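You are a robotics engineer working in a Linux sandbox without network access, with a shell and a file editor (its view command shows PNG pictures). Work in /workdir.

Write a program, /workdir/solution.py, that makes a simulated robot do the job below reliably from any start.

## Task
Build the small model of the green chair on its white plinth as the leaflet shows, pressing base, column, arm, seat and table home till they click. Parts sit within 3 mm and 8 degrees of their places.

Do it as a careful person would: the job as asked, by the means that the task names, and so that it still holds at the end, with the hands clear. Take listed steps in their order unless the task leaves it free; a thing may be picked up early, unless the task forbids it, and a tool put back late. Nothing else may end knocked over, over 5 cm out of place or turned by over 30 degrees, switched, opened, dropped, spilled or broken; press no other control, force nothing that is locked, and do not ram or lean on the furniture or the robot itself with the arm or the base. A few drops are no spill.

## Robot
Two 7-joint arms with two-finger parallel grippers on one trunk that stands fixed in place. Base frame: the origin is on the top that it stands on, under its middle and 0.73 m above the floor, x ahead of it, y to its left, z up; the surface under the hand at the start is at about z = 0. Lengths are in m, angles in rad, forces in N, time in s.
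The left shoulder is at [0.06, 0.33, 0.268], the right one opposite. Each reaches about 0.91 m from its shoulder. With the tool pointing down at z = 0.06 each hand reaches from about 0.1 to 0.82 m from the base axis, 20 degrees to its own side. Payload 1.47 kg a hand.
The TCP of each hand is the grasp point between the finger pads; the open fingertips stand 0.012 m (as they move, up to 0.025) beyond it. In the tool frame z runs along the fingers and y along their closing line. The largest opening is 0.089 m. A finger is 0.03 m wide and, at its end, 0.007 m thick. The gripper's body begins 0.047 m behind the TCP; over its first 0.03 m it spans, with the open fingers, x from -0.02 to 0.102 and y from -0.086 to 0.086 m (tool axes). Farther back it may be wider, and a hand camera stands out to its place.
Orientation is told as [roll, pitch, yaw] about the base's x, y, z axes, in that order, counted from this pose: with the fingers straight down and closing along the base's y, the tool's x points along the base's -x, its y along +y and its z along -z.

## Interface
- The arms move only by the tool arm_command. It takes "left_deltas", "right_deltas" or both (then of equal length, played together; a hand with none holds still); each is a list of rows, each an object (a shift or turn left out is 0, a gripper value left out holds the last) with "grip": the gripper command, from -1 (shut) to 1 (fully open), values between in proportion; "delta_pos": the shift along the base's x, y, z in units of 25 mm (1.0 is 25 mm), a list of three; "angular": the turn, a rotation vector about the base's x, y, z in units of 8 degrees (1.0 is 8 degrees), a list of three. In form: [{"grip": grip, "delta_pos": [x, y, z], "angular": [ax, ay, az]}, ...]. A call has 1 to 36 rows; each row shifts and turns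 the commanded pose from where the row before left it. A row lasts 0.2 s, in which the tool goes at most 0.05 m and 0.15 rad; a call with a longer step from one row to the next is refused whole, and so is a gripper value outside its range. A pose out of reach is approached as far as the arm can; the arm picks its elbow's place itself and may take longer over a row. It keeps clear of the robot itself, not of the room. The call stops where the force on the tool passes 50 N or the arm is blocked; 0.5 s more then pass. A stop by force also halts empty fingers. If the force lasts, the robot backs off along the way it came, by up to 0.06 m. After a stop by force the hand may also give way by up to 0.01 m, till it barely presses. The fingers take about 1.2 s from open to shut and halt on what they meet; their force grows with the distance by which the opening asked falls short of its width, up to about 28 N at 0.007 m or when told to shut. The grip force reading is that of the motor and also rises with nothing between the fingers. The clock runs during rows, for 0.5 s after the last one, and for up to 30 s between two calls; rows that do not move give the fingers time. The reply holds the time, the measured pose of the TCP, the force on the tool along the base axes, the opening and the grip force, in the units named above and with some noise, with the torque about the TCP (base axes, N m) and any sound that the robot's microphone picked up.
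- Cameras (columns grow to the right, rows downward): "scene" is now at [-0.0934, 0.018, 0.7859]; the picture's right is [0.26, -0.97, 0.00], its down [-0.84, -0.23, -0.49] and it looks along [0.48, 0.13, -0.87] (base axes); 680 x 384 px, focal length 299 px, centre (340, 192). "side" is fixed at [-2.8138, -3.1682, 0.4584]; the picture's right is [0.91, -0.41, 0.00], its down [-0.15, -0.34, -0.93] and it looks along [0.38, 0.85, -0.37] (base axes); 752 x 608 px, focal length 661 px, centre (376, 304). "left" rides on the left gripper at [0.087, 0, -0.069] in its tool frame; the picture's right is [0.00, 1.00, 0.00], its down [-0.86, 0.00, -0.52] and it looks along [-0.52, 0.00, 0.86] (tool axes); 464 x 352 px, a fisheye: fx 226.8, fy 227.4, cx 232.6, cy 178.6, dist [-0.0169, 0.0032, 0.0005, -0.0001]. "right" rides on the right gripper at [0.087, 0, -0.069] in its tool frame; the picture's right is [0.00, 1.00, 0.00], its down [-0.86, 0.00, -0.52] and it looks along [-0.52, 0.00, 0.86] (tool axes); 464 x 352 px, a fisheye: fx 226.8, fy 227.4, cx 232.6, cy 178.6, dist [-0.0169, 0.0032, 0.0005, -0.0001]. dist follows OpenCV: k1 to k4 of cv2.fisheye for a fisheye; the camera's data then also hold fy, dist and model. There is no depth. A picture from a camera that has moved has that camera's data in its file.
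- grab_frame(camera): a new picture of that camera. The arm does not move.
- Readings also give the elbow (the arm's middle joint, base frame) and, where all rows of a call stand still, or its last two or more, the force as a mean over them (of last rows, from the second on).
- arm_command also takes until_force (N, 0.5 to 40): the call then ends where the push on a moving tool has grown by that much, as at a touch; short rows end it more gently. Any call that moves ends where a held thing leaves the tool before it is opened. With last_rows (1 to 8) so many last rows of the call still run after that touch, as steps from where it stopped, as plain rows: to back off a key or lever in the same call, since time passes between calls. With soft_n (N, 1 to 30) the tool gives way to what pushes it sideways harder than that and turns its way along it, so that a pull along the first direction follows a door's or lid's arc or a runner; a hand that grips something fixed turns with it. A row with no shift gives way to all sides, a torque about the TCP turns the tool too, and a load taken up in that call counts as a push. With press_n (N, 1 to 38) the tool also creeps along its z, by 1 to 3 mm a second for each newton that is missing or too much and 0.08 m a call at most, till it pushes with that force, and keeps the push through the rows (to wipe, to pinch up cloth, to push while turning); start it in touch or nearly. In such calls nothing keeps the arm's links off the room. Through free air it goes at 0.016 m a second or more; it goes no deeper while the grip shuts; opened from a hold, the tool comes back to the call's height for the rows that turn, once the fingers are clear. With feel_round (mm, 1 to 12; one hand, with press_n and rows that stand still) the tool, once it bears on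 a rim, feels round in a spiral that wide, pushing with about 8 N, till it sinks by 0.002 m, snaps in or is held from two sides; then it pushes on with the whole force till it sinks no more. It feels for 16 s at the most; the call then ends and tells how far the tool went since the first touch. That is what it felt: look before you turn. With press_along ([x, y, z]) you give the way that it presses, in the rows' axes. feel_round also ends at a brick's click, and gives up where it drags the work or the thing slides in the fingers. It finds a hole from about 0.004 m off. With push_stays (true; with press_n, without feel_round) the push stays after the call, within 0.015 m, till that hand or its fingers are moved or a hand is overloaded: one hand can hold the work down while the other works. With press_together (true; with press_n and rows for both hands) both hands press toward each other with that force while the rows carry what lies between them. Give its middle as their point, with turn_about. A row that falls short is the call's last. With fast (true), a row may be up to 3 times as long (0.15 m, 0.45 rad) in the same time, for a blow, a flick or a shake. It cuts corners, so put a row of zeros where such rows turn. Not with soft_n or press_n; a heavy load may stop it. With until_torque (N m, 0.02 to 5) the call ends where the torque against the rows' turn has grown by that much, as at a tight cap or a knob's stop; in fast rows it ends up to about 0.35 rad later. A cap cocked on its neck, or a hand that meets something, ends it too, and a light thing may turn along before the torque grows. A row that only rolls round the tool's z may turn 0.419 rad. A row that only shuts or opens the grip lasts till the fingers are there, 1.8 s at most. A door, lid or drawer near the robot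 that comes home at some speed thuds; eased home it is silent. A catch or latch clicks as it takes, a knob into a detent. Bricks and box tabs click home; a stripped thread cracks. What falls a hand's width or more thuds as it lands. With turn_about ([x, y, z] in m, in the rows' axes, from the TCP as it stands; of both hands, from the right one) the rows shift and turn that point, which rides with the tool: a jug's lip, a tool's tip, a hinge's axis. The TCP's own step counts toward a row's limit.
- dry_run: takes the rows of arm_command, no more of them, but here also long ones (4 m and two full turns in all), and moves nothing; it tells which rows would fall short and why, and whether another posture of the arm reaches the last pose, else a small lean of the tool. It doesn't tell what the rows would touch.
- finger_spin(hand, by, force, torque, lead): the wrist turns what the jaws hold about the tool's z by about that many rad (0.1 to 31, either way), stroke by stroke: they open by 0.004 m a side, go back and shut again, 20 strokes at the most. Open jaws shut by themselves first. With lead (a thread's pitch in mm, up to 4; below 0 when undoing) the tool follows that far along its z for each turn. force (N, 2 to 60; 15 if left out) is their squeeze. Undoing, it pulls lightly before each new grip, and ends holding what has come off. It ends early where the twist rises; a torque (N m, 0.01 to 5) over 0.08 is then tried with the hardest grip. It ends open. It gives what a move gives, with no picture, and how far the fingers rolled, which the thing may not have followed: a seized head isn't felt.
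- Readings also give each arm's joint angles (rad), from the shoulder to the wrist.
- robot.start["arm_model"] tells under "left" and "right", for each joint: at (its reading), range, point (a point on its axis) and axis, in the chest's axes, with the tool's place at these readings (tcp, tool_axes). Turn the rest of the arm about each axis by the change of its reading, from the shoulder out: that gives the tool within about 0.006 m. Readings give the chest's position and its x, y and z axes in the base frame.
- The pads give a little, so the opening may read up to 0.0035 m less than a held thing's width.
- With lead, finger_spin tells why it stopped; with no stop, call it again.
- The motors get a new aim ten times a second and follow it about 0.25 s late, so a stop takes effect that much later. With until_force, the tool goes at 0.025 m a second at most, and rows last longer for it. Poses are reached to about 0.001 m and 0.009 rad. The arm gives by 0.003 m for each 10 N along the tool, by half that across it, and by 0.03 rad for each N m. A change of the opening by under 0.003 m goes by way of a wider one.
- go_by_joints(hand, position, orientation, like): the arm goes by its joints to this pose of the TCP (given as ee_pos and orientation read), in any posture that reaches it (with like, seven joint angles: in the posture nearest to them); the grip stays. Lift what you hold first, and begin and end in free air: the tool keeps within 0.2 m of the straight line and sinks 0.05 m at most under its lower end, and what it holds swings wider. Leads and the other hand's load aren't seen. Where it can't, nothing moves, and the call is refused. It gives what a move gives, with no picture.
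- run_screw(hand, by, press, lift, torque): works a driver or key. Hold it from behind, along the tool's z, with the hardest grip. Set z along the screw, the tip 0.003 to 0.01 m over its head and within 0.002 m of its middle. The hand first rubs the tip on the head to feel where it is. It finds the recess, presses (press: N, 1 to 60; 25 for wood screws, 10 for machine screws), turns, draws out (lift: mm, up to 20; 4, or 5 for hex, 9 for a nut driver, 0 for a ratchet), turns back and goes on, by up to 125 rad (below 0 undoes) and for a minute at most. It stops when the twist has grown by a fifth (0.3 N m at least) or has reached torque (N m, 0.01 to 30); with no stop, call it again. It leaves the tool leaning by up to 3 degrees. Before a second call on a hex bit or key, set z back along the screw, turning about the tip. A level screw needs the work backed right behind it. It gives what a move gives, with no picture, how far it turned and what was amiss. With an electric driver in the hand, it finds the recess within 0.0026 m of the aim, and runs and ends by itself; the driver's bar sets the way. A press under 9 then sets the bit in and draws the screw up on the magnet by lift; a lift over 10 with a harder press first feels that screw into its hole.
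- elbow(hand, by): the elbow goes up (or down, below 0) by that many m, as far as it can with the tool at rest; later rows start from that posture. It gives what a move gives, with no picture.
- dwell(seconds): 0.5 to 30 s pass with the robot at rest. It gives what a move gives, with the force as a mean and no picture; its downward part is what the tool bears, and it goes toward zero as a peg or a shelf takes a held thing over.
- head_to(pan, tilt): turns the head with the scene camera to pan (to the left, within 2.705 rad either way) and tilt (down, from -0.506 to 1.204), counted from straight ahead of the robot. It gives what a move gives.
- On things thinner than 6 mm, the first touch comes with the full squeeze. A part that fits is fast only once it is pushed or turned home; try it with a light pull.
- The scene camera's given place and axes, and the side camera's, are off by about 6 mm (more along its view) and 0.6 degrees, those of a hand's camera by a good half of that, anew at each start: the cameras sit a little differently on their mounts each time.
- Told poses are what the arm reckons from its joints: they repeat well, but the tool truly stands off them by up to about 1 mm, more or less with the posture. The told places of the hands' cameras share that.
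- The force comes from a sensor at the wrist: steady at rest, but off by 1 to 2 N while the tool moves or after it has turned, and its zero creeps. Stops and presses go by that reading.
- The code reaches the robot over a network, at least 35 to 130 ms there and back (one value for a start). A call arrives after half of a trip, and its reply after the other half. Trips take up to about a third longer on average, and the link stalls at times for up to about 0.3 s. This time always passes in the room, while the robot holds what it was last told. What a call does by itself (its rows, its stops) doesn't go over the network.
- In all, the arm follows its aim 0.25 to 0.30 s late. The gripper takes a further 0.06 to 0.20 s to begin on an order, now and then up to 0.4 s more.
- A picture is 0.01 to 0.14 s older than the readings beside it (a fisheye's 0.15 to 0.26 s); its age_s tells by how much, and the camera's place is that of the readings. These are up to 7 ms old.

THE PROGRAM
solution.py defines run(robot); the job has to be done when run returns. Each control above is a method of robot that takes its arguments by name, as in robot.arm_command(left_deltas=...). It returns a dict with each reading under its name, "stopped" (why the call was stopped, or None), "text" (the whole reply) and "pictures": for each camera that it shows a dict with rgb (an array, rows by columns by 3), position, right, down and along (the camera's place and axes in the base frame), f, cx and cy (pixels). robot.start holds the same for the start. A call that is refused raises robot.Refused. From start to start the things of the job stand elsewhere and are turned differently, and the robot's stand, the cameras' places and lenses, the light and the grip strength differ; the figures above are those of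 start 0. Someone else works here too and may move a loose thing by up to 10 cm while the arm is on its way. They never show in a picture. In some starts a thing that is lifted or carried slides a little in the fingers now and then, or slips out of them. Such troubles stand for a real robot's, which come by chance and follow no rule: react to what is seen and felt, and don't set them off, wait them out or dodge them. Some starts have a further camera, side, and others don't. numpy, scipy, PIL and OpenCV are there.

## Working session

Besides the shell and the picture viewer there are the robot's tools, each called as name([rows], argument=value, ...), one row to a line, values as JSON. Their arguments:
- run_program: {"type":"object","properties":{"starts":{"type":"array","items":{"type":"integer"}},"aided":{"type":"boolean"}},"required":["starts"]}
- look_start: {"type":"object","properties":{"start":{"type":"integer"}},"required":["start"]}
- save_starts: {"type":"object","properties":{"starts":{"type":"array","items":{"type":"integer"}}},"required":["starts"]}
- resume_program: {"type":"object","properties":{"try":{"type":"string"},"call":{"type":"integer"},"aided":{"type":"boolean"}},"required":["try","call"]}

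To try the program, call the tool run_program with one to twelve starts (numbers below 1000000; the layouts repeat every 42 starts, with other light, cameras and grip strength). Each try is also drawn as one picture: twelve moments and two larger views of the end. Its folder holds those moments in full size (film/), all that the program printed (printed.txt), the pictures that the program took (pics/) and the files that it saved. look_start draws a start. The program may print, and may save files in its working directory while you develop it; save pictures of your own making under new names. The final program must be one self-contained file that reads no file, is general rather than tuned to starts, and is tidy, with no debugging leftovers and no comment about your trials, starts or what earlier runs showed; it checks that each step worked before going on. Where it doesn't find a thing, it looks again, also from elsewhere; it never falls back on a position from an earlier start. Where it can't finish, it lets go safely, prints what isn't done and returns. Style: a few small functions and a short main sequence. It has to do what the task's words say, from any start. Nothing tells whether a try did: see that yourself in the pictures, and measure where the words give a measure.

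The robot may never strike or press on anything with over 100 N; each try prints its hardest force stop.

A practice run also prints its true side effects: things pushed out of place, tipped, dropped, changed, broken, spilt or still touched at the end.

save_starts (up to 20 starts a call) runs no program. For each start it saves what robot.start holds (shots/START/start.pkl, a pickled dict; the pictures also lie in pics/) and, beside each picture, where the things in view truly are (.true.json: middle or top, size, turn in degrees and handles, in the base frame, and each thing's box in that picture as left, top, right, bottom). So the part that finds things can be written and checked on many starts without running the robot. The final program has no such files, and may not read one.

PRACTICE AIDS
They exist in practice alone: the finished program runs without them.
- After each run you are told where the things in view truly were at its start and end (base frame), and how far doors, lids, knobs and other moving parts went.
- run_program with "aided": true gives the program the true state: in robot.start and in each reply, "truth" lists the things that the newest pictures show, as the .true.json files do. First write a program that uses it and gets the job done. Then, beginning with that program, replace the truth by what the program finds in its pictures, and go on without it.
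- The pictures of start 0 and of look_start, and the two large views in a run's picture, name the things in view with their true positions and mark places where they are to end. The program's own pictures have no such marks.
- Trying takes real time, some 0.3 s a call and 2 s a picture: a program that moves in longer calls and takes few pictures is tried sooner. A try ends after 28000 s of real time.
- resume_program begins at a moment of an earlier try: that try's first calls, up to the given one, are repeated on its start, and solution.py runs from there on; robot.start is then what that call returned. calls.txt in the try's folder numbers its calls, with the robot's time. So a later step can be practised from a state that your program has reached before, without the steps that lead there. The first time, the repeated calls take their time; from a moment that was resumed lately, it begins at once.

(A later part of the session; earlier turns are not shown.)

```bash
cd /workdir && cat src/e_parts.py
```

```text
# ---------------------------------------------------------------- the kit (mm, each part as it stands when built in)

CUPS = [(80 * np.cos(k * 72 * DEG), 80 * np.sin(k * 72 * DEG)) for k in range(5)]
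SWING = np.array([-0.8, 0.6, 0])
BOARD = 12
HOLDER = (-103.9, -4.9)
# Rows across the seat's shell, front edge first: x, z, half width, and how far its sides bend away in x and z.
SEAT_ROWS = np.array([
    (-69.6, 9.4, 47.7, 1.2, 2.2), (-64.4, 13.2, 55.5, 0.5, 1.5), (-56.2, 15.4, 60.1, -0.2, 1.8),
    (-29.5, 14, 59.9, -3.6, 5.1), (6.1, 11.2, 59.2, -6.3, 8.3), (34.8, 12.1, 57.9, -9, 9.9),
    (50.2, 17.5, 56.4, -12.3, 9.3), (60.3, 31.4, 52.6, -14.9, 8.5), (63.5, 50.3, 53.8, -14.3, 6.4),
    (69.1, 77.1, 55.3, -10.6, 3.2), (74.3, 106.3, 53.5, -6, 0.3), (76.8, 114.2, 51.7, -5.5, 0.1),
    (80, 119.3, 46, -4.9, -0.3)])


def seat_point(row, side):
    x, z, width, dx, dz = (np.interp(row, range(len(SEAT_ROWS)), column) for column in SEAT_ROWS.T)
    return np.array([x + side ** 2 * dx, side * width, z + side ** 2 * dz])


def seat_normal(row, side):
    return unit(np.cross(seat_point(row + 0.5, side) - seat_point(row - 0.5, side),
                         seat_point(row, side + 0.1) - seat_point(row, side - 0.1)))


def seat_shape():
    patches = [[seat_point(r, s) + seat_normal(r, s) * skin
                for r in (row, row + 1) for s in (side, side + 1 / 3) for skin in (-1.3, 1.3)]
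               for row in range(len(SEAT_ROWS) - 1) for side in np.arange(-3, 3) / 3]
    return Shape(patches, [box((-7.5, 7.5), (-7.5, 7.5), (0, 8)), box((-28, 32), (-24, 24), (7, 9))], 4)


def star_shape():
    leg = np.r_[box([9], (-3.5, 3.5), (19, 33.4)), box([80], (-3.5, 3.5), (2, 8.6))]
    legs = [apply(turn(Z * k * 72 * DEG), leg) for k in range(5)]
    return Shape([post(11.4, 13, 44), post(7, 0, 13)] + legs + [post(5.7, 0, 10.3, cup) for cup in CUPS])


def arm_shape():
    path = [SWING * out + Z * up for out, up in [(8, 4.2), (90, 4.2), (97.1, 7.1), (100, 14.2), (100, 68)]]
    return Shape([box((-8, 8), (-8, 8), (0, 8)), post(5.8, 67.5, 81, SWING * 100)]
                 + [rod(a, b, 3.3) for a, b in zip(path, path[1:])], [post(3, 81, 89, SWING * 100)])


def table_shape():
    plate = np.concatenate([post(5, 8.5, 15, (x, y)) for x in (-85.5, 5) for y in (-117, 10)])
    return Shape([plate, post(13, -1, 15, HOLDER), box((-6.5, 6.5), (-6.5, 6.5), (0, 10))])


def plinth_shape():
    fittings = [post(12, 16, 20.5, cup) for cup in CUPS] + [post(3, 16, 40), box((-105, -93), (-35, 35), (16, 23.5))]
    return Shape([box((-111, 101), (-109, 109), (15.5, 16))], [box((-111, 101), (-109, 109), (0, 15.5))] + fittings, 4)


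def holder_shapes():
    board = Shape([box((-142, 142), (-100, 100), (0, 12))],
                  [box((38, 100), (-32, 9), (12, 25)), box((-47, -27), (60, 80), (12, 26)), post(4, 12, 28, (-42, -72))], 4)
    rails = [box((-28, 49), (y - 4, y + 4), (12, 28)) for y in (-15, -100)]
    slots = [box((x - 7, x + 7), (47, 117), (12, 20)) for x in (-46, 2)]
    rings = [post(12, 12, 15, (0, 45 * k)) for k in range(-2, 3)]
    return [board, Shape([box((-22, 22), (-110, 110), (0, 12))], rings, 4),
            Shape([box((-62, 62), (-127, 127), (0, 12))], rails + slots, 4)]


class Thing:
    """Something on the bench, with the tone that tells it from the rest. Its pose is None till it is found."""

    def __init__(self, name, shape, tone, pose=None):
        self.name, self.shape, self.tone, self.pose = name, shape, tone, pose

    def points(self):
        return apply(self.pose, self.shape.points)

    def distance(self, points):
        return self.shape.distance(apply(inv(self.pose), points))

    def middle(self, pose=None):
        return apply(self.pose if pose is None else pose, self.shape.middle[None])[0]


class Part(Thing):
    """A loose part of the model.

    `rests` are the sides that it may be set down on, `folds` is in how many ways it fits when turned about its
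    axis, and `looks` is in how many it looks the same. `depth` (mm) is how far it slides into its place.
    `twins` are turns after which it could be mistaken for itself.
    """

    def __init__(self, name, shape, tone, grasps, rests=(-Z,), folds=1, looks=None, depth=9, clicks=False, twins=()):
        super().__init__(name, shape, tone)
        self.twins = twins
        self.rests, self.folds, self.looks, self.depth, self.clicks = rests, folds, looks or folds, depth * MM, clicks
        self.grasps = list(grasps)
        self.target, self.sure, self.failures, self.misses = np.eye(4), 0, 0, []

    @functools.cache
    def allows(self, index):
        """Whether the part's own shape leaves room for one of its grasps."""
        grasp = self.grasps[index]
        return gripper(grasp.width + 4 * MM).distance(apply(inv(grasp.first), self.shape.points)).min() > 0

    def guesses(self, count):
        """Upright or on any face of its hull, turned any way."""
        hull = ConvexHull(self.shape.corners)
        sides = np.diff(hull.points[hull.simplices], axis=1)
        areas = norm(np.cross(sides[:, 0], sides[:, 1]))
        down = hull.equations[RANDOM.choice(len(areas), count, p=areas / areas.sum()), :3]
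        tilts = unit(np.cross(down + 1e-6 * X, -Z)) * np.arccos(-down[:, 2:]) * (RANDOM.random((count, 1)) < 0.6)
        return Rotation.from_rotvec(RANDOM.uniform(-np.pi, np.pi, (count, 1)) * Z) * Rotation.from_rotvec(tilts)

    def resting(self, down):
        """The pose, about the origin, in which it comes to rest when it is set on one of its sides."""
        centre, faces = self.shape.points.mean(0), ConvexHull(self.shape.corners).equations
        for _ in range(9 * (self.looks < ROUND)):
            down = faces[np.argmin(faces[:, :3] @ down / (faces[:, :3] @ centre + faces[:, 3])), :3]
        pose = turn(unit(np.cross(down + 1e-6 * X, -Z)) * np.arccos(-down[2])) @ shift(-centre)
        return shift(-Z * apply(pose, self.shape.corners)[:, 2].min()) @ pose


# A `firm` grasp bears the press into place; a `propped` one is lowered till the pads' edges rest on the part.
# `first` is the tool's pose on the part till the fingers shut, and `pose` is that once it hangs between them.
Grasp = collections.namedtuple("Grasp", "first pose width cost firm propped")


def pinches(point, along, closing, width, leans, depths, sides=(0,), rolls=(0,), cost=0.0, firm=True, propped=False):
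    """Grasps (mm, degrees) whose pads meet a point at some depth from their tips and some way to their side.

    The hand is first rolled about the direction `along`, then leaned away from it.
    """
    for roll, lean in itertools.product(rolls, leans):
        pose = tool_pose(np.multiply(point, MM), along, closing) @ turn(Z * roll * DEG) @ turn(Y * lean * DEG)
        for depth, side in itertools.product(depths, sides):
            tool = pose @ shift(-side * MM, 0, depth * MM - fingertip(width * MM))
            for flip in (1, -1):
                risk = cost + (side / 13) ** 2 + 0.15 * abs(depth - depths[0])
                yield Grasp(*[tool * [flip, flip, 1, 1]] * 2, width * MM, risk, firm, propped)


def fan(most, step=15, middle=0):
    return range(middle - most, middle + most + (most < 180), step)


def card(name, tone, thickness, length, height, folds):
    grasps = [*pinches((0, 0, height - 7), -Z, X, thickness, fan(45), (8,)),
              *pinches((0, 0, height - 5), -Z, Y, length, fan(180, 10), (2, 0.5), (-10, 0, 10), cost=1)]
    shape = Shape([box((-thickness / 2, thickness / 2), (-length / 2, length / 2), (0, height))])
    return Part(name, shape, tone, grasps, (X, -X), folds)


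def castor():
    hood = lathe([(3.8, 0.2), (6.4, 3), (8.1, 7), (8.1, 8.7), (7.3, 12), (5.9, 15)])
    grasps = [*pinches((0, 0, 9), -Z, Y, 16.7, range(0, 190, 10), (2.5, 0.5), (-11, -7, 0, 7, 11)),
              *pinches((0, 0, 12), -Z, Y, 16.7, range(0, 80, 10), (2.5, 1), (-12, -7, 7, 12), cost=0.7),
              *pinches((0, 0, 19), -Z, Y, 4.4, range(0, 80, 10), (2,), (-12, -7, 0, 7, 12), cost=1.6),
              *pinches((0, 0, 10), X, Z, 22, fan(45), (2,), (-11, 0, 11), fan(75), cost=2, firm=False)]
    return Part("castor", Shape([hood], [post(2.2, 0, 21.7)], 1.5), "black", grasps, (-Z, unit(0.45 * X - Z), X), ROUND, depth=6)


def star_base():
    grasps = list(pinches((0, 0, 40), -Z, Y, 22.7, fan(45), (5,), rolls=fan(12, 12)))
    grasps += pinches((55, 0, 12), -Z, Y, 7, fan(180), (6, 3), cost=1.5)
    return Part("star base", star_shape(), "dark", grasps, folds=5, clicks=True)


def column():
    shape = Shape([post(6, 0, 46)], [post(4, 46, 60), post(7, 60, 63), box((-3.5, 3.5), (-3.5, 3.5), (63, 79))])
    grasps = [*pinches((0, 0, 73), -Z, Y, 7.2, range(0, 100, 10), (6, 3, 1), (-11, -7, 0, 7, 11)),
              *pinches((0, 0, 25), X, Y, 12.2, fan(45), (3,), (-11, 0, 11), cost=1, firm=False),
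              *pinches((0, 0, 39.5), X, Z, 79, fan(45), (2,), (-11, 0, 11), cost=2, firm=False)]
    return Part("column", shape, "dark", grasps, (X,), folds=4, looks=ROUND, depth=27, clicks=True, twins=half_turns(23 * Z, [X]))


def swing_arm():
    grasps = list(pinches(SWING * 30 + Z * 4.2, SWING, Z, 6.8, fan(40, 10, 90), (3, 1.5), (-8, 0, 8), fan(180)))
    for out, up, axis, width in [(15, 4.2, SWING, 8), (65, 4.2, SWING, 6.8), (100, 42, Z, 6.8), (100, 74, Z, 11.6)]:
        grasps += pinches(SWING * out + Z * up, axis, np.cross(Z, SWING), width, fan(90, 15, 90), (width / 2, 1.5), (-9, 0, 9),
                          fan(180), cost=0.5, firm=False)
    twins = half_turns(SWING * 47 + Z * 42, [Z, SWING]) + half_turns(SWING * 100 + Z * 4.2, [Z - SWING])
    return Part("swing arm", arm_shape(), "dark", grasps, depth=18, clicks=True, twins=twins + [a @ twins[2] for a in twins[:2]])


def seat():
    back = turn(Y * 17.7 * DEG)[:3]
    grasps = [*pinches((74.2, 0, 108), -back[:, 2], back[:, 0], 5, fan(45), (16, 10, 4)),
              *pinches((-60, 0, 13.5), X + 0.12 * Z, Z, 6, fan(30), (12,), cost=1.5, firm=False)]
    for row, side in itertools.product((3, 4.4, 8.5, 9.5), (-0.85, 0.85)):
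        inward = seat_point(row, 0.8 * side) - seat_point(row, 1.2 * side)
        grasps += pinches(seat_point(row, side), inward, seat_normal(row, side), 5, fan(45), (8,), cost=1.5, firm=False)
    for grasp, angle in itertools.product(grasps, (-28, 28, -45, 45)):
        slant = shift(Z * 0.016) @ turn(X * angle * DEG) @ shift(Z * -0.016)
        grasps.append(Grasp(grasp.pose @ slant, grasp.pose, 0.43 * MM * abs(angle), grasp.cost + (angle / 20) ** 2, False, False))
    return Part("seat", seat_shape(), "green", grasps, clicks=True, twins=half_turns((52, 0, 12), [Z - 0.77 * X]))


def table():
    grasps = [*pinches((-90, HOLDER[1], 16.5), -Z - X, Y, 26.3, [0], [22], [-16.5], cost=-1.5, propped=True),
              *pinches((*HOLDER, 10), -Z, Y, 26.3, fan(180, 10), (7, 4, 2), (-10, -5, 5, 10), fan(30, 10), firm=False)]
    return Part("table", table_shape(), "dark", grasps, clicks=True, twins=half_turns((-40, -53.5, 12), [X, Y, Z]))


def bottle():
    shape = Shape([lathe([(8.1, 0), (9.1, 1.5), (9.1, 26.7), (4.1, 36.8)])], [post(3.8, 36.8, 45)])
    grasps = [*pinches((0, 0, 22), -Z, Y, 18.4, range(0, 130, 10), (6, 3), (-11, -7, 0, 7, 11)),
              *pinches((0, 0, 6), -Z, Y, 18.4, fan(30, 15, 90), (5,), (-11, 0, 11), cost=1, firm=False),
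              *pinches((0, 0, 22.5), X, Z, 45, fan(45), (5, 2), (-11, 0, 11), cost=1, firm=False)]
    return Part("bottle", shape, "blue", grasps, (-Z, X), ROUND, depth=14, twins=half_turns(17 * Z, [X]))


def kit():
    return [seat(), table(), star_base(), card("sign", "red", 3.6, 60, 30, 2), card("tablet", "grey", 4, 53, 35, 1),
            bottle(), swing_arm(), column(), *[castor() for _ in CUPS]]


def fixtures():
    leaflet = Shape([[(x, y, 2 * x) for x in (0, 25) for y in (-210, 210)] + [(25, 0, 0)]],
                    [[(x, y, z) for x, z in [(-1, 0), (-1, 10), (135, 270), (195, 0)] for y in (-210, 210)]], 7)
    return [Thing("leaflet", leaflet, "white"),
            *[Thing(name, shape, "oak") for name, shape in zip(("parts board", "strip", "table rest"), holder_shapes())]]


SCREEN = Thing("screen", Shape([box((1.9, 2), (-24, 24), (3, 32))]), "screen")
# Points that tell which way round a part lies: on the lettering, the screen, the cup and the chrome end.
MARKS = {"sign": box((-1.8, 1.8), range(-18, 19, 3), [19]), "tablet": box([2], range(-18, 19, 3), [19]),
         "table": post(7, -1, 15, HOLDER), "column": lathe([(3, z) for z in range(56, 78, 4)], sides=6)}
# The sockets and slots that the holders have for parts: the holder, and the place on it.
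SOCKETS = {"column": ("parts board", (-37, 70, 12)), "sign": ("table rest", (-46, 82, 12)),
           "tablet": ("table rest", (2, 82, 12))}
# The leaflet's steps: the part, what it goes on, and the place on that.
STEPS = [("sign", "plinth", (-99.2, 0, 15.5)), *[("castor", "plinth", (*cup, 16)) for cup in CUPS],
         ("star base", "plinth", (0, 0, 31)), ("column", "star base", (0, 0, 18.3)),
         ("swing arm", "column", (0, 0, 62)), ("seat", "swing arm", (0, 0, 8.7)), ("table", "swing arm", (-79.3, 60.6, 80.5)),
         ("tablet", "table", (-82.2, -67.5, 10)), ("bottle", "table", (*HOLDER, 1.5))]
```

```bash
cd /workdir && cat src/d_arm.py src/a_geom.py
```

```text
# ---------------------------------------------------------------- arm kinematics

# Spheres (x, y, z, radius in mm from the shoulder) round each link of the left arm at zero joint angles.
LINK_SPHERES = [
    [(0, 0, -280, 64), (0, 0, -210, 50), (0, 0, -160, 50), (0, 0, -110, 50), (0, 0, -55, 52), (0, 0, 0, 62)],
    [(0, -50, 0, 52), (0, -85, 0, 52), (0, -90, 55, 48), (0, -80, 110, 52), (0, -40, 115, 52), (0, 0, 125, 58),
     (0, 0, 175, 48)],
    [(0, 0, 220, 50), (20, 0, 260, 52), (52, 0, 293, 54), (52, 40, 293, 46)],
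    [(52, 82, 293, 48), (15, 85, 335, 44), (-22, 80, 375, 48), (-25, 40, 380, 46), (-25, 0, 385, 52),
     (-25, 0, 440, 45)],
    [(-25, 0, 490, 44), (-25, 0, 535, 44), (-25, 30, 585, 40), (-25, 42, 635, 44)],
    [(-25, -10, 635, 43), (-25, -50, 635, 45), (-65, -35, 635, 45), (-101, 0, 630, 52), (-101, 0, 680, 43),
     (-101, 0, 720, 43)]]
MAST = np.array([(-0.01, 0, z, 0.06 if z < 0.13 else 0.04) for z in np.arange(0, 0.75, 0.04)] + [(-0.06, 0, 0.78, 0.11)])
# The angles within which each joint is kept, and about how far it moves the hand for each radian.
USUAL = np.array([(-1.9, 1.9), (-0.8, 9), (-1.9, 1.9), (-9, 9), (-9, 9), (0.15, 9), (-9, 9)])
LEVERS = np.array([0.5, 0.5, 0.4, 0.5, 0.3, 0.3, 0.12])
ARM_GAP, SELF_GAP, ROOM = 0.018, 0.036, 0.015
TRAVEL_GAPS = np.array([0.022, 0.025, 0.035])  # for the arm, the hand and its load


class Arm:
    """Kinematics of one 7-joint arm: spherical shoulder, offset elbow and offset wrist."""

    def __init__(self, model, chest):
        self.axes = unit(np.array(model["axis"]))
        self.points = np.array(model["point"]) + chest
        self.tool = shift(model["tcp"] + chest)
        self.tool[:3, :3] = np.array(model["tool_axes"]).T
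        self.limits = np.array(model["range"])
        links = self.links(-np.array(model["at"]))
        self.points = np.array([apply(link, p[None])[0] for link, p in zip(links, self.points)])
        self.axes = np.round([link[:3, :3] @ axis for link, axis in zip(links, self.axes)])
        self.tool = links[6] @ self.tool
        self.tool[:3, :3] = np.round(self.tool[:3, :3])
        self.link = np.repeat(range(6), [len(spheres) for spheres in LINK_SPHERES])
        self.body = np.concatenate(LINK_SPHERES) * MM * [1, np.sign(self.points[0, 1]), 1, 1]
        self.body[:, :3] += self.points[0]

    def links(self, joints):
        """Displacement of each link from the zero posture, shape (..., 7, 4, 4)."""
        joints = np.asarray(joints)
        links = np.zeros(joints.shape + (4, 4))
        turns = Rotation.from_rotvec((joints[..., None] * self.axes).reshape(-1, 3)).as_matrix()
        links[..., :3, :3] = turns.reshape(joints.shape + (3, 3))
        links[..., :3, 3] = self.points - (links[..., :3, :3] @ self.points[..., None])[..., 0]
        links[..., 3, 3] = 1
        for k in range(1, 7):
            links[..., k, :, :] = links[..., k - 1, :, :] @ links[..., k, :, :]
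        return links

    def limited(self, joints, margin=0.12):
        return joints.clip(*(self.limits + [margin, -margin]).T).clip(*USUAL.T)

    def pose(self, joints):
        return self.links(joints)[..., 6, :, :] @ self.tool

    def spheres(self, joints):
        centres = apply(self.links(joints)[..., self.link, :, :], self.body[:, None, :3])[..., 0, :]
        return np.concatenate([centres, self.body[:, 3:] + 0 * centres[..., :1]], -1)

    def postures(self, pose, margin=0.12):
        """Elbow-up postures that reach a pose, one for each sampled angle of the last joint."""
        shoulder, elbow, wrist, flange = self.points[[0, 3, 5, 6]]
        upper, lower = elbow - shoulder, wrist - elbow
        sign = self.axes.sum(1)
        q7 = np.linspace(*self.limits[6], 701)
        last = pose @ inv(self.tool)
        r6 = last[:3, :3] @ Rotation.from_rotvec(-q7[:, None] * self.axes[6]).as_matrix()
        reach = apply(last, flange[None]) + r6 @ (wrist - flange) - shoulder
        bend = (dot(reach, reach) - upper @ upper - lower @ lower) / (2 * norm(upper) * norm(lower))
        q4 = np.arccos(np.clip(bend, -1, 1)) + np.arctan2(upper[0], upper[2]) - np.arctan2(lower[0], lower[2])
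        r4 = Rotation.from_rotvec(q4[:, None] * Y).as_matrix()
        line, aim = unit(upper + r4 @ lower), unit(reach)
        across, axis6 = np.cross(line, Y), r6[:, :, 1]
        side = axis6 - aim * dot(aim, axis6)[:, None]
        cos = -dot(r4[:, :, 2], line) * dot(aim, axis6) / (dot(r4[:, :, 2], across) * norm(side) + 1e-12)
        up = np.cross(aim, unit(side))
        swivel = cos[:, None] * unit(side) + (np.sqrt(np.clip(1 - cos ** 2, 0, 1)) * np.sign(up[:, 2]))[:, None] * up
        swivel = unit(swivel)
        r3 = np.stack([aim, np.cross(swivel, aim), swivel], 2) @ np.stack([line, 0 * line + Y, across], 1)
        rest = np.swapaxes(r3 @ r4, 1, 2) @ r6
        q5, q6 = np.arctan2(-rest[:, 0, 1], rest[:, 1, 1]), np.arctan2(-rest[:, 2, 0], rest[:, 2, 2])
        found = []
        for s in (1, -1):
            q1, q3 = np.arctan2(s * r3[:, 1, 2], s * r3[:, 0, 2]), np.arctan2(s * r3[:, 2, 1], -s * r3[:, 2, 0])
            q2 = s * np.arccos(np.clip(r3[:, 2, 2], -1, 1))
            joints = np.column_stack([q1, q2, q3, q4, q5, q6, q7 * sign[6]]) * sign
            found.append(joints[(joints == self.limited(joints, margin)).all(1) & (abs(bend) < 1) & (abs(cos) < 1)])
        found = np.concatenate(found)
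        return found[np.unique(np.cumsum(norm(np.diff(found, axis=0, prepend=0))) // 0.12, True)[1]]


# ---------------------------------------------------------------- keeping clear

def within(columns, corners, margin):
    """Those points, given as columns, that are in or near the box round some corners."""
    low, high = np.float32([corners.min(0) - margin, corners.max(0) + margin])[..., None]
    return columns.compress(((columns > low) & (columns < high)).all(0), 1)


class Surroundings:
    """What one arm has to keep clear of: walls (planes), things (mostly as points) and robot parts (spheres)."""

    def __init__(self, arm, walls, things, spheres):
        self.arm, self.walls, self.things, self.spheres = arm, walls, things, spheres
        points = np.concatenate([thing.points() for thing in things])
        self.points, self.tree = points.T.astype(np.float32, order="C"), cKDTree(thinned(points, 7 * MM), compact_nodes=False)

    def wall_gap(self, points):
        return (points @ self.walls[:, :3].T + self.walls[:, 3]).min(-1)

    def sphere_gap(self, points):
        return (cdist(points.reshape(-1, 3), self.spheres[:, :3]) - self.spheres[:, 3]).min(1).reshape(points.shape[:-1])

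    def arm_gap(self, joints):
        """Least clearance of the moving links in each posture."""
        spheres = self.arm.spheres(joints)
        centres, radii = spheres[..., self.arm.link > 0, :3], spheres[..., self.arm.link > 0, 3]
        gap = np.minimum(self.wall_gap(centres), self.tree.query(centres, distance_upper_bound=0.1)[0])
        gap = (np.minimum(np.minimum(gap, centres[..., 2]), self.sphere_gap(centres) - 0.015) - radii).min(-1)
        wrist, base = spheres[..., self.arm.link > 4, None, :], spheres[..., None, self.arm.link < 2, :]
        own = norm(wrist[..., :3] - base[..., :3]) - wrist[..., 3] - base[..., 3]
        return np.minimum(gap, own.min((-1, -2)) - 0.005)

    def thing_gaps(self, pose, opening, margin=ROOM):
        """How far the points of things near the gripper are from it."""
        shape, local = gripper(opening), inv(pose).astype(np.float32)
        near = local[:3, :3] @ within(self.points, apply(pose, shape.corners), margin) + local[:3, 3:]
        gaps = [(planes[:, :3] @ within(near, hull.points, margin) + planes[:, 3:]).max(0)
                for hull, planes in zip(shape.hulls, shape.faces)]
        return np.concatenate(gaps)

    def tip_gap(self, pose, opening):
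        """Least clearance of the fingers' corners, which are slim enough to pass between the points of things."""
        tips = apply(pose, np.concatenate([hull.points[:4] for hull in gripper(opening).hulls[:3:2]]))
        near = [thing for thing in self.things if norm(thing.middle() - pose[:3, 3]) < thing.shape.radius + 0.06]
        return min([thing.distance(tips).min() for thing in near], default=1)

    def hand_gap(self, pose, opening, joints=None, margin=ROOM):
        """Least clearance of the gripper; the robot itself counts as nearer than it is."""
        corners, spheres = apply(pose, gripper(opening).corners), self.spheres
        if joints is not None:
            spheres = np.r_[spheres, self.arm.spheres(joints)[self.arm.link < 5]]
        ranges = gripper(opening).tree.query(apply(inv(pose), spheres[:, :3]), distance_upper_bound=0.17)[0] - spheres[:, 3]
        least = np.where(spheres[:, 2] < 0.2, 0.018, SELF_GAP)
        gap = min(self.wall_gap(corners).min(), corners[:, 2].min(), ((ranges - least) / (SELF_GAP + ROOM - least)).min() * margin)
        return self.thing_gaps(pose, opening, margin).min(initial=gap) if gap > 0 else gap

    def load_gap(self, points):
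        gap = np.minimum(self.tree.query(points, distance_upper_bound=0.04)[0], points[:, 2])
        return min(gap.min(), self.wall_gap(points).min(), self.sphere_gap(points).min())

    def strain(self, joints, gaps):
        """How awkward postures are: the elbow to the side, joints near their limits, links near something."""
        low, high = self.arm.limits.T + [[0.4, 0.4, 0.4, 0.4, 0.4, 2.4, 0.4], [-0.4, -0.4, -0.4, -0.75, -0.4, -0.4, -0.4]]
        return (2 * self.arm.links(joints)[..., 2, 2, 1] ** 2 + 0.1 * joints[..., 2] ** 2 + 0.1 * joints[..., 4] ** 2
                + 600 * np.maximum(0.06 - gaps, 0) ** 2 + 3 * norm(joints - np.clip(joints, low, high)) ** 2)

    def postures(self, pose, opening, near=None, roomy=False):
        """Clear postures for a pose, the most comfortable first; if `roomy`, only those with room to spare."""
        if self.hand_gap(pose, opening) > roomy * ROOM and len(joints := self.arm.postures(pose)):
            gaps = self.arm_gap(joints)
            strain = self.strain(joints, gaps)
            order = np.argsort(strain + (0 if near is None else 0.05 * norm(joints - near) ** 2))
            usable = (gaps > ARM_GAP + roomy * ROOM) & (strain * roomy < 1.2)
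            yield from (q for q in joints[order[usable[order]]][:24:3] if self.hand_gap(pose, opening, q) > roomy * 0.005)

    def like(self, pose, opening, joints):
        """The clear posture for a pose that is much like a given one, if there is one."""
        found = sorted(self.arm.postures(pose, 0.05), key=lambda q: norm(q - joints))[:4]
        yield from itertools.islice((q for q in found if norm(q - joints) < 0.8 and self.arm_gap(q) > 0.7 * ARM_GAP
                                     and self.hand_gap(pose, opening, q) > 0), 1)

    def slack(self, joints, opening, load):
        """Clearances of arm, hand and load, up to what travelling needs."""
        pose = self.arm.pose(joints)
        gaps = [self.arm_gap(joints), self.hand_gap(pose, opening, joints, TRAVEL_GAPS[1]),
                self.load_gap(apply(pose, load)) if len(load) else 1]
        return np.minimum(gaps, TRAVEL_GAPS)

    def route(self, start, goal, opening, load):
        """Postures that lead from start to goal through free air. Ways branch out from either end till two meet."""
        slack = functools.cache(lambda *joints: self.slack(np.array(joints), opening, load))

        def free(a, b):
            """Only near its ends may a stretch be as tight as those are."""
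            length = norm((a - b) * LEVERS)
            shares = RANDOM.permutation(np.linspace(0, 1, int(length / 0.012) + 3))[:, None]
            steps = a + (b - a) * shares
            near_a, near_b = (slack(*end) + 0.04 * ramp(way * length, 0.04, 0.25) for end, way in ((a, shares), (b, 1 - shares)))
            needs = np.minimum(np.minimum(near_a, near_b), TRAVEL_GAPS) - 2 * MM
            return (self.arm_gap(steps) >= needs[:, 0]).all() and all((slack(*q) >= need).all() for q, need in zip(steps, needs))

        ways, others, way = [], [[goal]], [start]
        for _ in range(600):
            if len(way) == 1 or (slack(*way[-1]) >= np.minimum(slack(*way[-2]), 0.7 * TRAVEL_GAPS)).all() and free(*way[-2:]):
                other = min(others, key=lambda other: norm((other[-1] - way[-1]) * LEVERS))
                if free(way[-1], other[-1]):
                    return shortened(way + other[::-1] if way[0] is start else other + way[::-1], free)
                ways.append(way)
            if len(ways) > len(others) or RANDOM.random() < 0.3:
                ways, others = others, ways
            way = ways[RANDOM.integers(len(ways))]
            way = way + [self.stopover(way[-1], others[-1][-1])]
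        return None

    def stopover(self, joints, toward):
        """A random posture, either with the hand drawn back and raised, or on the way toward another."""
        size = RANDOM.random()
        step = RANDOM.uniform((-0.1, -0.1, 0), (0.1, 0.1, 0.35)) * size
        if RANDOM.random() < 0.5 and len(found := self.arm.postures(shift(step) @ behind(self.arm.pose(joints), 0.1 * size))):
            return found[norm((found - joints) * LEVERS).argmin()]
        return self.arm.limited(joints + ((toward - joints) * RANDOM.random(7) + RANDOM.normal(0, 0.3, 7)) * size)


def shortened(way, free):
    """The stops after the first on a way, without those that can be skipped."""
    far = next((k for k in range(len(way) - 1, 1, -1) if free(way[0], way[k])), 1)
    return [way[far]] + shortened(way[far:], free) if len(way) > 1 else []
"""Builds the model chair on its plinth, in the leaflet's order.

The hands' cameras survey the bench, and each part is found by fitting its outline to their pictures. It is then
grasped, measured in the fingers, lowered into its place, pressed till it clicks, and looked at. A part that lies
badly is first set down elsewhere, and one that gets lost is searched for anew.
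"""
import collections
import contextlib
import copy
import functools
import itertools

import cv2
import numpy as np
from scipy import ndimage
from scipy.optimize import least_squares
from scipy.spatial import ConvexHull, cKDTree
from scipy.spatial.distance import cdist
from scipy.spatial.transform import Rotation

MM = 1e-3
DEG = np.pi / 180
X, Y, Z = np.eye(3)
HANDS = ("left", "right")
OTHER = {"left": "right", "right": "left"}
WIDE = 0.089  # the largest opening
SPARE = 0.01  # how much wider than a part the fingers open
LIFT = 0.045
ROUND = 24  # so many turns stand for any turn of a round part
PATIENCE = 10  # so many mishaps with one part are put up with
RANDOM = np.random.default_rng(0)


class Failed(Exception):
    """A step did not work out."""


# ---------------------------------------------------------------- poses (4 x 4 matrices)

def shift(*xyz):
    pose = np.eye(4)
    pose[:3, 3] = np.ravel(xyz)
    return pose


def turn(vector):
    pose = np.eye(4)
    pose[:3, :3] = cv2.Rodrigues(np.asarray(vector, float))[0]
    return pose


def inv(pose):
    return np.linalg.inv(pose)


def apply(pose, points):
    return points @ np.swapaxes(pose[..., :3, :3], -1, -2) + pose[..., None, :3, 3]


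def norm(vectors):
    return np.sqrt(dot(vectors, vectors))


def unit(vectors):
    return vectors / (norm(vectors)[..., None] + 1e-12)


def dot(a, b):
    return np.einsum("...i,...i", a, b)


def distance(pose, other):
    return norm((pose - other)[:3, 3])


def rotvec(pose):
    return Rotation.from_matrix(pose[..., :3, :3]).as_rotvec()


def tool_pose(place, along, closing):
    """Tool at a place, with its fingers along one direction and closing along another."""
    pose = shift(place)
    z = unit(np.asarray(along, float))
    y = unit(closing - z * dot(z, np.asarray(closing, float)))
    pose[:3, :3] = np.column_stack([np.cross(y, z), y, z])
    return pose


def behind(tool, way=0.05):
    return tool @ shift(-Z * way)


def above(pose, way=LIFT):
    return shift(Z * way) @ pose


def turns(pose, count):
    return pose @ np.array([turn(Z * k * 2 * np.pi / count) for k in range(count)])


def half_turns(point, axes):
    """About some axes through a point (mm)."""
    return [shift(np.multiply(point, MM)) @ turn(unit(axis) * np.pi) @ shift(np.multiply(point, -MM)) for axis in axes]


def pointing_down(place, yaw, pitch=0.0):
    return shift(place) @ turn(Z * yaw) @ turn(Y * (np.pi + pitch))
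```

```bash
cd /workdir && cat ins.sh; ls runs | tail -30 | tr '\n' ' '; sh ins.sh 11 13 runs/047_* runs/048_* runs/049_* runs/050_* 2>&1 | cut -c1-220 | head -70
```

```text
# usage: sh ins.sh FROM TO RUNS...
a=$1; b=$2; shift; shift
for r in "$@"; do echo $r $(sed -n "/=== STEP $a /,/=== STEP $b /p" $r/log.txt | grep -E "move .* True|lowered|felt|pressed|pop|snap|FAILED" | sed -E 's/^\[[^]]*\] //; s/move .*/M/; s/([0-9]\.[0-9])[0-9]+/\1/g; s/stopped in row.*//; s/lowered \[.*, .*, ([^]]*)\] .*/L\1/; s/((felt|pressed) [^]]*\]).*/\1/; s/, / /g; s/heard //; s/FAILED the (.{20}).*/!\1/' | tr '\n' ';'); done | cut -c6-${W:-200}
046_start20 046_start22 047_start1 047_start12 047_start14 047_start2 047_start26 047_start4 047_start40 048_start10 048_start13 048_start3 048_start34 048_start5 048_start6 048_start9 049_start15 049_start21 049_start23 049_start24 049_start27 049_start30 049_start31 050_start28 050_start29 050_start32 050_start33 050_start35 050_start36 050_start37 047_start1 M;L-0.3;M;L0.2;
047_start12 M;L4.3;pressed 2 {'feel_round': 4} [-0.0 -0.3 -1.3];M;L0.4;
047_start14 M;L-1.4;M;L0.5;
047_start2 M;L1.0;M;L2.7;pressed 2 {'feel_round': 4} [-0.9 -5.6 3.1];
047_start26 M;L5.7;pressed 2 {'feel_round': 4} [-0.4 -1.1 0.5];M;L1.6;
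047_start4 M;L-1.1;M;!bottle slipped out o;M;L-1.0;
047_start40 M;L4.4;pressed 2 {'feel_round': 4} [0.7 -1.5 -0.8];M;FAILED the bottle has moved;M;L0.6;
048_start10
048_start13 M;L7.0;felt 2 [0.6 0.2 1.5];M;L0.3;
048_start3 M;L5.4;felt 2 [-0.2 -0.7 0.2];M;L0.4;
048_start34
048_start5 M;L-1.3;M;L0.0;
048_start6 M;L-0.5;M;L10.3;felt 2 [0.6 0.7 0.7];
048_start9 M;L4.9;felt 2 [-0.3 -0.4 -0.7];!bottle is nowhere to;!bottle is nowhere to;!bottle is nowhere to;!bottle is nowhere to;!bottle is nowhere to;!bottle is nowhere to;
049_start15 M;L-1.1;M;!bottle slipped out o;!bottle is nowhere to;M;L2.3;
049_start21 M;L0.1;M;L5.0;felt 2 [-3.3 1.1 4.6];
049_start23
049_start24 M;!tablet slipped out o;M;L-0.5;M;L1.0;
049_start27 M;L4.3;felt 2 [-0.6 -1.6 -1.3];M;L12.9;felt 2 [-1.5 0.6 1.5];
049_start30 M;L5.2;felt 2 [0.4 0.1 0.4];M;L0.8;
049_start31 M;L-1.6;L0.0;M;L-1.0;
050_start28 M;L3.7;felt 2 [1.4 1.8 4.4];L4.0;felt 2 [1.2 2.6 -0.3];M;L0.3;
050_start29
050_start32 M;L-0.8;M;L12.1;pop pop;felt 2 [-7.3 -2.7 -35.1];!bottle does not stay;M;FAILED the bottle has moved ;L-0.7;M;L-1.6;!bottle does not stay;!bottle is nowhere to;FAILED no hand can gras
050_start33 M;L-0.1;M;L0.3;
050_start35
050_start36 M;L4.0;felt 2 [-0.9 -0.6 -1.0];M;L-0.6;
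050_start37 M;L5.3;felt 2 [0.3 -0.8 -0.0];M;L-0.2;
```

```bash
cd /workdir && cat dev.py mk.sh final.py lg.sh sm.sh | head -170
```

```text
# ---------------------------------------------------------------- development aids (stripped from the final file)
import pickle, time, os
cv2.setNumThreads(1)
_T0=time.time(); _LOG=open('log.txt','w'); _SHOTS=open('shots.pkl','wb'); _N=[0,0]; _CALLS=open('moves.txt','w')
def _f(x):
    if isinstance(x,np.ndarray) and x.shape==(4,4): return '<%s %s>'%(np.round(x[:3,3]*1e3,1).tolist(),np.round(rotvec(x)/DEG,1).tolist())
    if isinstance(x,np.ndarray): return str(np.round(x,3).tolist())
    if isinstance(x,(float,np.floating)): return '%.4g'%x
    return str(x)
def log(*a): print('[%4.0f c%d p%d]'%(time.time()-_T0,*_N),*map(_f,a),file=_LOG,flush=True)
_call,_view=Rig.call,Rig.view
def _dcall(s,control,**k):
    q0=s.joints(k['hand']) if control=='go_by_joints' else None
    _N[0]+=1; r=_call(s,control,**k)
    if q0 is not None and abs(s.joints(k['hand'])-k['like']).max()>.4: log('POSTURE OFF',k['hand'],q0,np.array(k['like']),s.joints(k['hand']))
    if r and 'until_force' not in k and 'press_n' not in k: log('STOPPED',control,r)
    h=k.get('hand') or ('left' if 'left_deltas' in k else 'right'); print(_N[0],control,h,_f(s.pose(h)),_f(s.force(h)),'w%.1f'%(s.opening(h)*1e3),{x:y for x,y in k.items() if x in('until_force','press_n','feel_round')},r or '',file=_CALLS,flush=True)
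    if s.reading.get('heard'): log('heard',s.reading['heard'])
    return r
def _dview(s,hand,picture):
    pickle.dump(dict(hand=hand,pic=picture,truth=_TR[0],read={k:v for k,v in s.reading.items() if k not in('pictures','truth')}),_SHOTS); _SHOTS.flush()
    v=_view(s,hand,picture); v.n=_N[1]; _N[1]+=1; s.truth=_TR[0] or []; return v
Rig.call,Rig.view=_dcall,_dview
_TR=[None]
class _Proxy:
    def __init__(s,r): s.r=r
    def __getattr__(s,k): return getattr(s.r,k)
    def grab_frame(s,camera):
        r=s.r.grab_frame(camera=camera); _N[0]+=1; _TR[0]=r.get('truth'); return r
_build,_survey=build_in,survey
def _state(rig): return dict(things=rig.things,cameras=rig.cameras,walls=rig.walls,parked=rig.parked,model=rig.model)
class _P(pickle.Pickler):
    def persistent_id(s,o): return o.__name__ if isinstance(o,type) and globals().get(o.__name__) is o and o.__name__ in('Thing','Part','Shape','Camera','Grasp','View') else None
class _U(pickle.Unpickler):
    def persistent_load(s,n): return globals()[n]
_STEP=[0]
def build_in(rig,*a):
    k=STEPS.index(a[0])
    log('=== STEP',k,a[0][0],'cpu',time.process_time()); _P(open(f'state{k}.pkl','wb')).dump([(t.name,t.pose,t.shape if t.tone is None else None,{x:getattr(t,x) for x in('sure','target') if hasattr(t,x)}|{'step':[STEPS.index(s) for s,p in rig.built.items() if p is t]}) for t in rig.things]+[{x:y for x,y in _state(rig).items() if x!='things'}])
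    if k>=UNTIL: raise Failed('dev stop')
    return _build(rig,*a)
def restore(rig,run,k):
    *T,d=_U(open(f'/workdir/runs/{run}/state{k}.pkl','rb')).load(); rig.__dict__.update(d)
    fresh=[Thing("plinth", plinth_shape(), "white")]+fixtures()+kit(); rig.things=[]
    for name,pose,shape,extra in T:
        t=Thing(name,shape,None) if shape else fresh.pop([f.name for f in fresh].index(name)); t.pose=pose; t.__dict__.update(extra); rig.things.append(t); rig.built.update({STEPS[k]:t for k in t.step})
def survey(rig):
    if not RESUME: return _survey(rig)
    restore(rig,*RESUME)
if RESUME:
    def _init(s,robot,_i=Rig.__init__):
        st=robot.start; s0=pickle.load(open('/workdir/shots/0/start.pkl','rb'))
        if 'left_ee_pos' not in st: st.update(robot.dwell(seconds=.5))
        st['pictures']=s0['pictures']; st.setdefault('arm_model',s0['arm_model']); st.setdefault('chest position',s0['chest position']); _i(s,robot)
    Rig.__init__=_init
_run=run
def run(robot):
    try: _run(_Proxy(robot))
    except Exception:
        import traceback; log(traceback.format_exc()); print(traceback.format_exc()[-600:])
    log('END cpu',time.process_time())
def lean(T): return '%d°'%round(np.arccos(np.clip(-T[2,2],-1,1))/DEG)
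def vs_truth(rig,part):
    c=[t for t in rig.truth if t['name'].endswith(part.name)]
    if not c: return '-'
    c=min(c,key=lambda c:norm(c['centre']-part.middle())); P=min(turns(part.pose,part.folds),key=lambda P:norm(c['centre']-part.middle(P)))
    return '%s t%d/%d'%(np.round((part.middle(P)-c['centre'])*1e3,1).tolist(),np.arccos(np.clip(P[2,2],-1,1))/DEG,c.get('tilt',0))
# usage: sh mk.sh [UNTIL] [RUN STEP]
( cat src/*.py; echo; echo "UNTIL=${1:-99}"; if [ -n "$2" ]; then echo "RESUME=('$2',$3)"; else echo "RESUME=None"; fi; cat dev.py ) > solution.py
python -c "import ast;ast.parse(open('solution.py').read())"
# usage: python final.py -> writes the tidy solution.py (and a copy in final/)
import glob,re,ast,os
s=''.join(open(f).read() for f in sorted(glob.glob('/workdir/src/*.py')))
s=''.join(l for l in s.splitlines(True) if not re.match(r'\s*log\(',l))
s=re.sub(r'\n{4,}','\n\n\n',s).rstrip()+'\n'
ast.parse(s); assert not re.search(r'(?<![.\w])log\(|vs_truth|__import__|truth',s)
os.makedirs('/workdir/final',exist_ok=True)
for p in ('/workdir/solution.py','/workdir/final/solution.py'): open(p,'w').write(s)
print(len(s.splitlines()),'lines, longest',max(map(len,s.splitlines())))
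# usage: sh lg.sh RUN FROMSTEP [N]
sed -n "/=== STEP $2 /,\$p" runs/$1/log.txt | grep -vE "  marks|no route|refused${X:+|$X}" | sed -E "s/^\[ *([0-9]+) c([0-9]+) p([0-9]+)\]/c\2 p\3/; s/, / /g; s/stopped in row [0-9]+ \(.*hand\): //; s/\{'feel_round': 4\}/F/; s/( [0-9.]+ [0-9.-]+ <[^>]*>) [0-9.-]+ [0-9.-]+ <.*/\1/; s/([0-9]\.[0-9][0-9])[0-9]+/\1/g; s/it sank and bears.*/sank/" | cut -c1-${W:-150} | head -${3:-50}
# usage: sh sm.sh BATCH  -> troubles of each run
for r in runs/$1_*; do echo "-- $r $(tail -1 $r/printed.txt | cut -c1-150)"; grep -E "FAILED|dragged|STOPPED|END|Traceback" $r/log.txt | grep -v "held thing left" | sed -E "s/^\[ *([0-9]+) c([0-9]+) p([0-9]+)\]/p\3/; s/FAILED (the )?//; s/ as they should//; s/ out of the fingers//; s/(dragged).*/\1/" | cut -c1-70 | tr '\n' ';'; echo; done
```

```bash
cd /workdir && W=400 sh ins.sh 0 6 runs/048_* runs/049_* runs/050_* 2>&1 | sed 's/M;//g; s/FAILED the//g' | cut -c1-230 | head -70
```

```text
048_start10 !swing arm slipped ou;L-0.3;L4.7;felt 2 [0.7 2.7 1.4];L2.4;L1.8;L0.2;L1.3;L1.5;
048_start13 L-0.2;L1.1;L2.3;L1.3;L5.0;L0.6;L-0.3;L3.7;felt 2 [-0.7 1.6 3.4];
048_start3 L8.2;felt 2 [-0.0 -0.4 1.0];L2.5;felt 2 [-0.4 -2.7 -1.1];L2.1;L0.6;L0.8;L2.6;felt 2 [-0.1 -1.0 0.0];
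048_start34 L9.4;felt 2 [0.5 -0.6 1.1];L4.1;felt 2 [1.3 2.0 0.8];L0.5;!castor slipped out o;L2.6;felt 2 [-0.4 -0.5 0.9];!castor slipped out o;!castor is nowhere to;FAILED no hand can grasp the castor;L-0.2;FAILED no hand can grasp
048_start5 L0.4;L8.1;felt 2 [0.1 0.3 0.4];L0.9;L1.0;FAILED no hand can grasp the castor;L2.9;felt 2 [-0.8 -1.3 2.4];L2.6;felt 2 [1.5 2.6 0.5];L0.5;L-2.2;L2.7;felt 2 [-0.5 -1.6 -0.0];
048_start6 L-1.0;L8.2;felt 2 [1.0 0.9 1.3];L0.8;!castor slipped out o;L2.8;felt 2 [-0.6 2.7 3.2];L2.8;felt 2 [0.8 -5.0 4.5];L2.8;felt 2 [0.3 1.6 2.4];L1.9;L6.2;felt 2 [2.3 1.8 1.2];
048_start9 L1.5;L1.7;L2.7;felt 2 [1.8 0.8 2.6];L2.6;felt 2 [0.1 0.5 2.6];L3.4;felt 2 [-1.8 -0.8 3.7];L2.9;felt 2 [-2.0 0.8 2.8];L3.4;felt 2 [-1.8 3.1 3.7];L3.7;felt 2 [-0.5 1.7 2.0];
049_start15 L-1.4;L6.8;felt 2 [0.3 -0.0 0.1];L0.9;L-0.1;L1.1;L3.3;felt 2 [1.9 -1.8 1.3];L2.7;felt 2 [-0.1 -1.1 -0.5];
049_start21 L0.0;L8.4;felt 2 [1.7 0.5 0.3];L3.7;felt 2 [1.8 2.7 1.0];L-0.4;L1.8;L0.8;!fingers did not clos;L6.1;felt 2 [2.9 3.2 2.1];!castor does not stay;L3.5;L0.9;
049_start23 L2.6;L8.7;felt 2 [1.3 -1.0 1.5];L2.9;felt 2 [1.6 1.8 0.3];L3.6;felt 2 [1.8 1.8 0.1];L1.6;L-0.0;L0.3;!castor slipped out o;!castor is nowhere to;FAILED something is in the way to the castor;!castor is nowhere to;FAILED 
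049_start24 !seat slipped out of ;L-0.0;L2.1;L3.3;felt 2 [-0.8 -1.1 1.0];L0.6;L0.9;L0.2;
049_start27 L6.5;felt 2 [-0.7 -0.5 -0.7];L2.6;felt 2 [-2.3 0.0 2.5];L2.7;felt 2 [-1.0 1.5 0.9];L2.7;felt 2 [-0.7 -0.1 -0.0];L0.4;L2.1;L0.1;L5.0;felt 2 [-0.7 -2.0 0.1];
049_start30 L-0.5;L0.8;L-0.4;L1.8;L3.7;felt 2 [-2.7 -0.4 1.2];!fingers did not clos;L2.1;L5.5;felt 2 [-1.7 -3.1 6.1];L6.1;felt 2 [-2.6 1.2 6.2];L6.3;felt 2 [-2.1 1.5 6.3];!castor does not go i;L0.5;L4.0;L2.1;
049_start31 L6.4;felt 2 [-0.1 1.0 -0.3];L1.9;L2.7;felt 2 [-1.1 -8.2 2.1];!castor does not stay;L0.2;L2.1;L3.0;felt 2 [-1.5 3.1 2.5];L3.2;felt 2 [-2.2 2.9 0.1];L3.1;felt 2 [-0.2 3.4 0.3];
050_start28 L-1.3;L-0.5;L0.8;L0.9;L1.7;L3.8;felt 2 [2.1 -0.4 0.9];L1.6;
050_start29 L6.0;felt 2 [-1.1 1.1 -0.3];L3.3;felt 2 [-0.7 2.7 -0.0];L5.4;felt 2 [-2.3 1.1 2.4];L4.1;felt 2 [-1.3 0.0 2.9];L-0.6;!fingers did not clos;L4.0;felt 2 [-0.9 2.3 0.8];FAILED no hand can grasp the castor ;FAILED no hand c
050_start32 L3.7;L0.1;!fingers did not clos;L4.6;felt 2 [1.6 2.9 0.2];L1.0;L3.6;L0.8;L0.5;L6.4;felt 2 [0.4 -0.0 6.4];L8.7;felt 2 [0.0 1.4 8.4];L8.4;felt 2 [-0.4 1.1 8.2];!castor does not go i;L8.3;felt 2 [1.4 -0.5 8.2];L10.6;felt 
050_start33 !swing arm is nowhere;L7.2;felt 2 [-0.5 0.2 0.3];!fingers did not clos;L0.8;L1.0;!castor slipped out o;!castor is nowhere to; column has moved ;L0.8;L3.9; castor has moved ;L1.8;!fingers did not clos;FAILED something i
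050_start35 L6.6;felt 2 [0.3 0.1 -0.8];L1.5;L3.0;felt 2 [-1.4 0.7 0.3];L1.4;L3.7;felt 2 [1.0 -0.2 0.8]; castor has moved ;L-0.9;
050_start36 L6.4;felt 2 [-0.7 0.9 -0.4];L1.3;L0.1;L2.2;L0.1;L2.0;L-0.2;
050_start37 L-1.1;L-0.1;L2.7;felt 2 [-0.5 1.5 2.7];L2.5;felt 2 [0.5 2.0 2.1];L3.2;felt 2 [-2.8 2.4 4.5];L3.4;felt 2 [0.1 -0.7 4.4];L4.0;felt 2 [1.1 1.4 3.8];!castor does not go i;L1.2;L4.0;felt 2 [-0.8 -1.4 1.6];L2.1;
```

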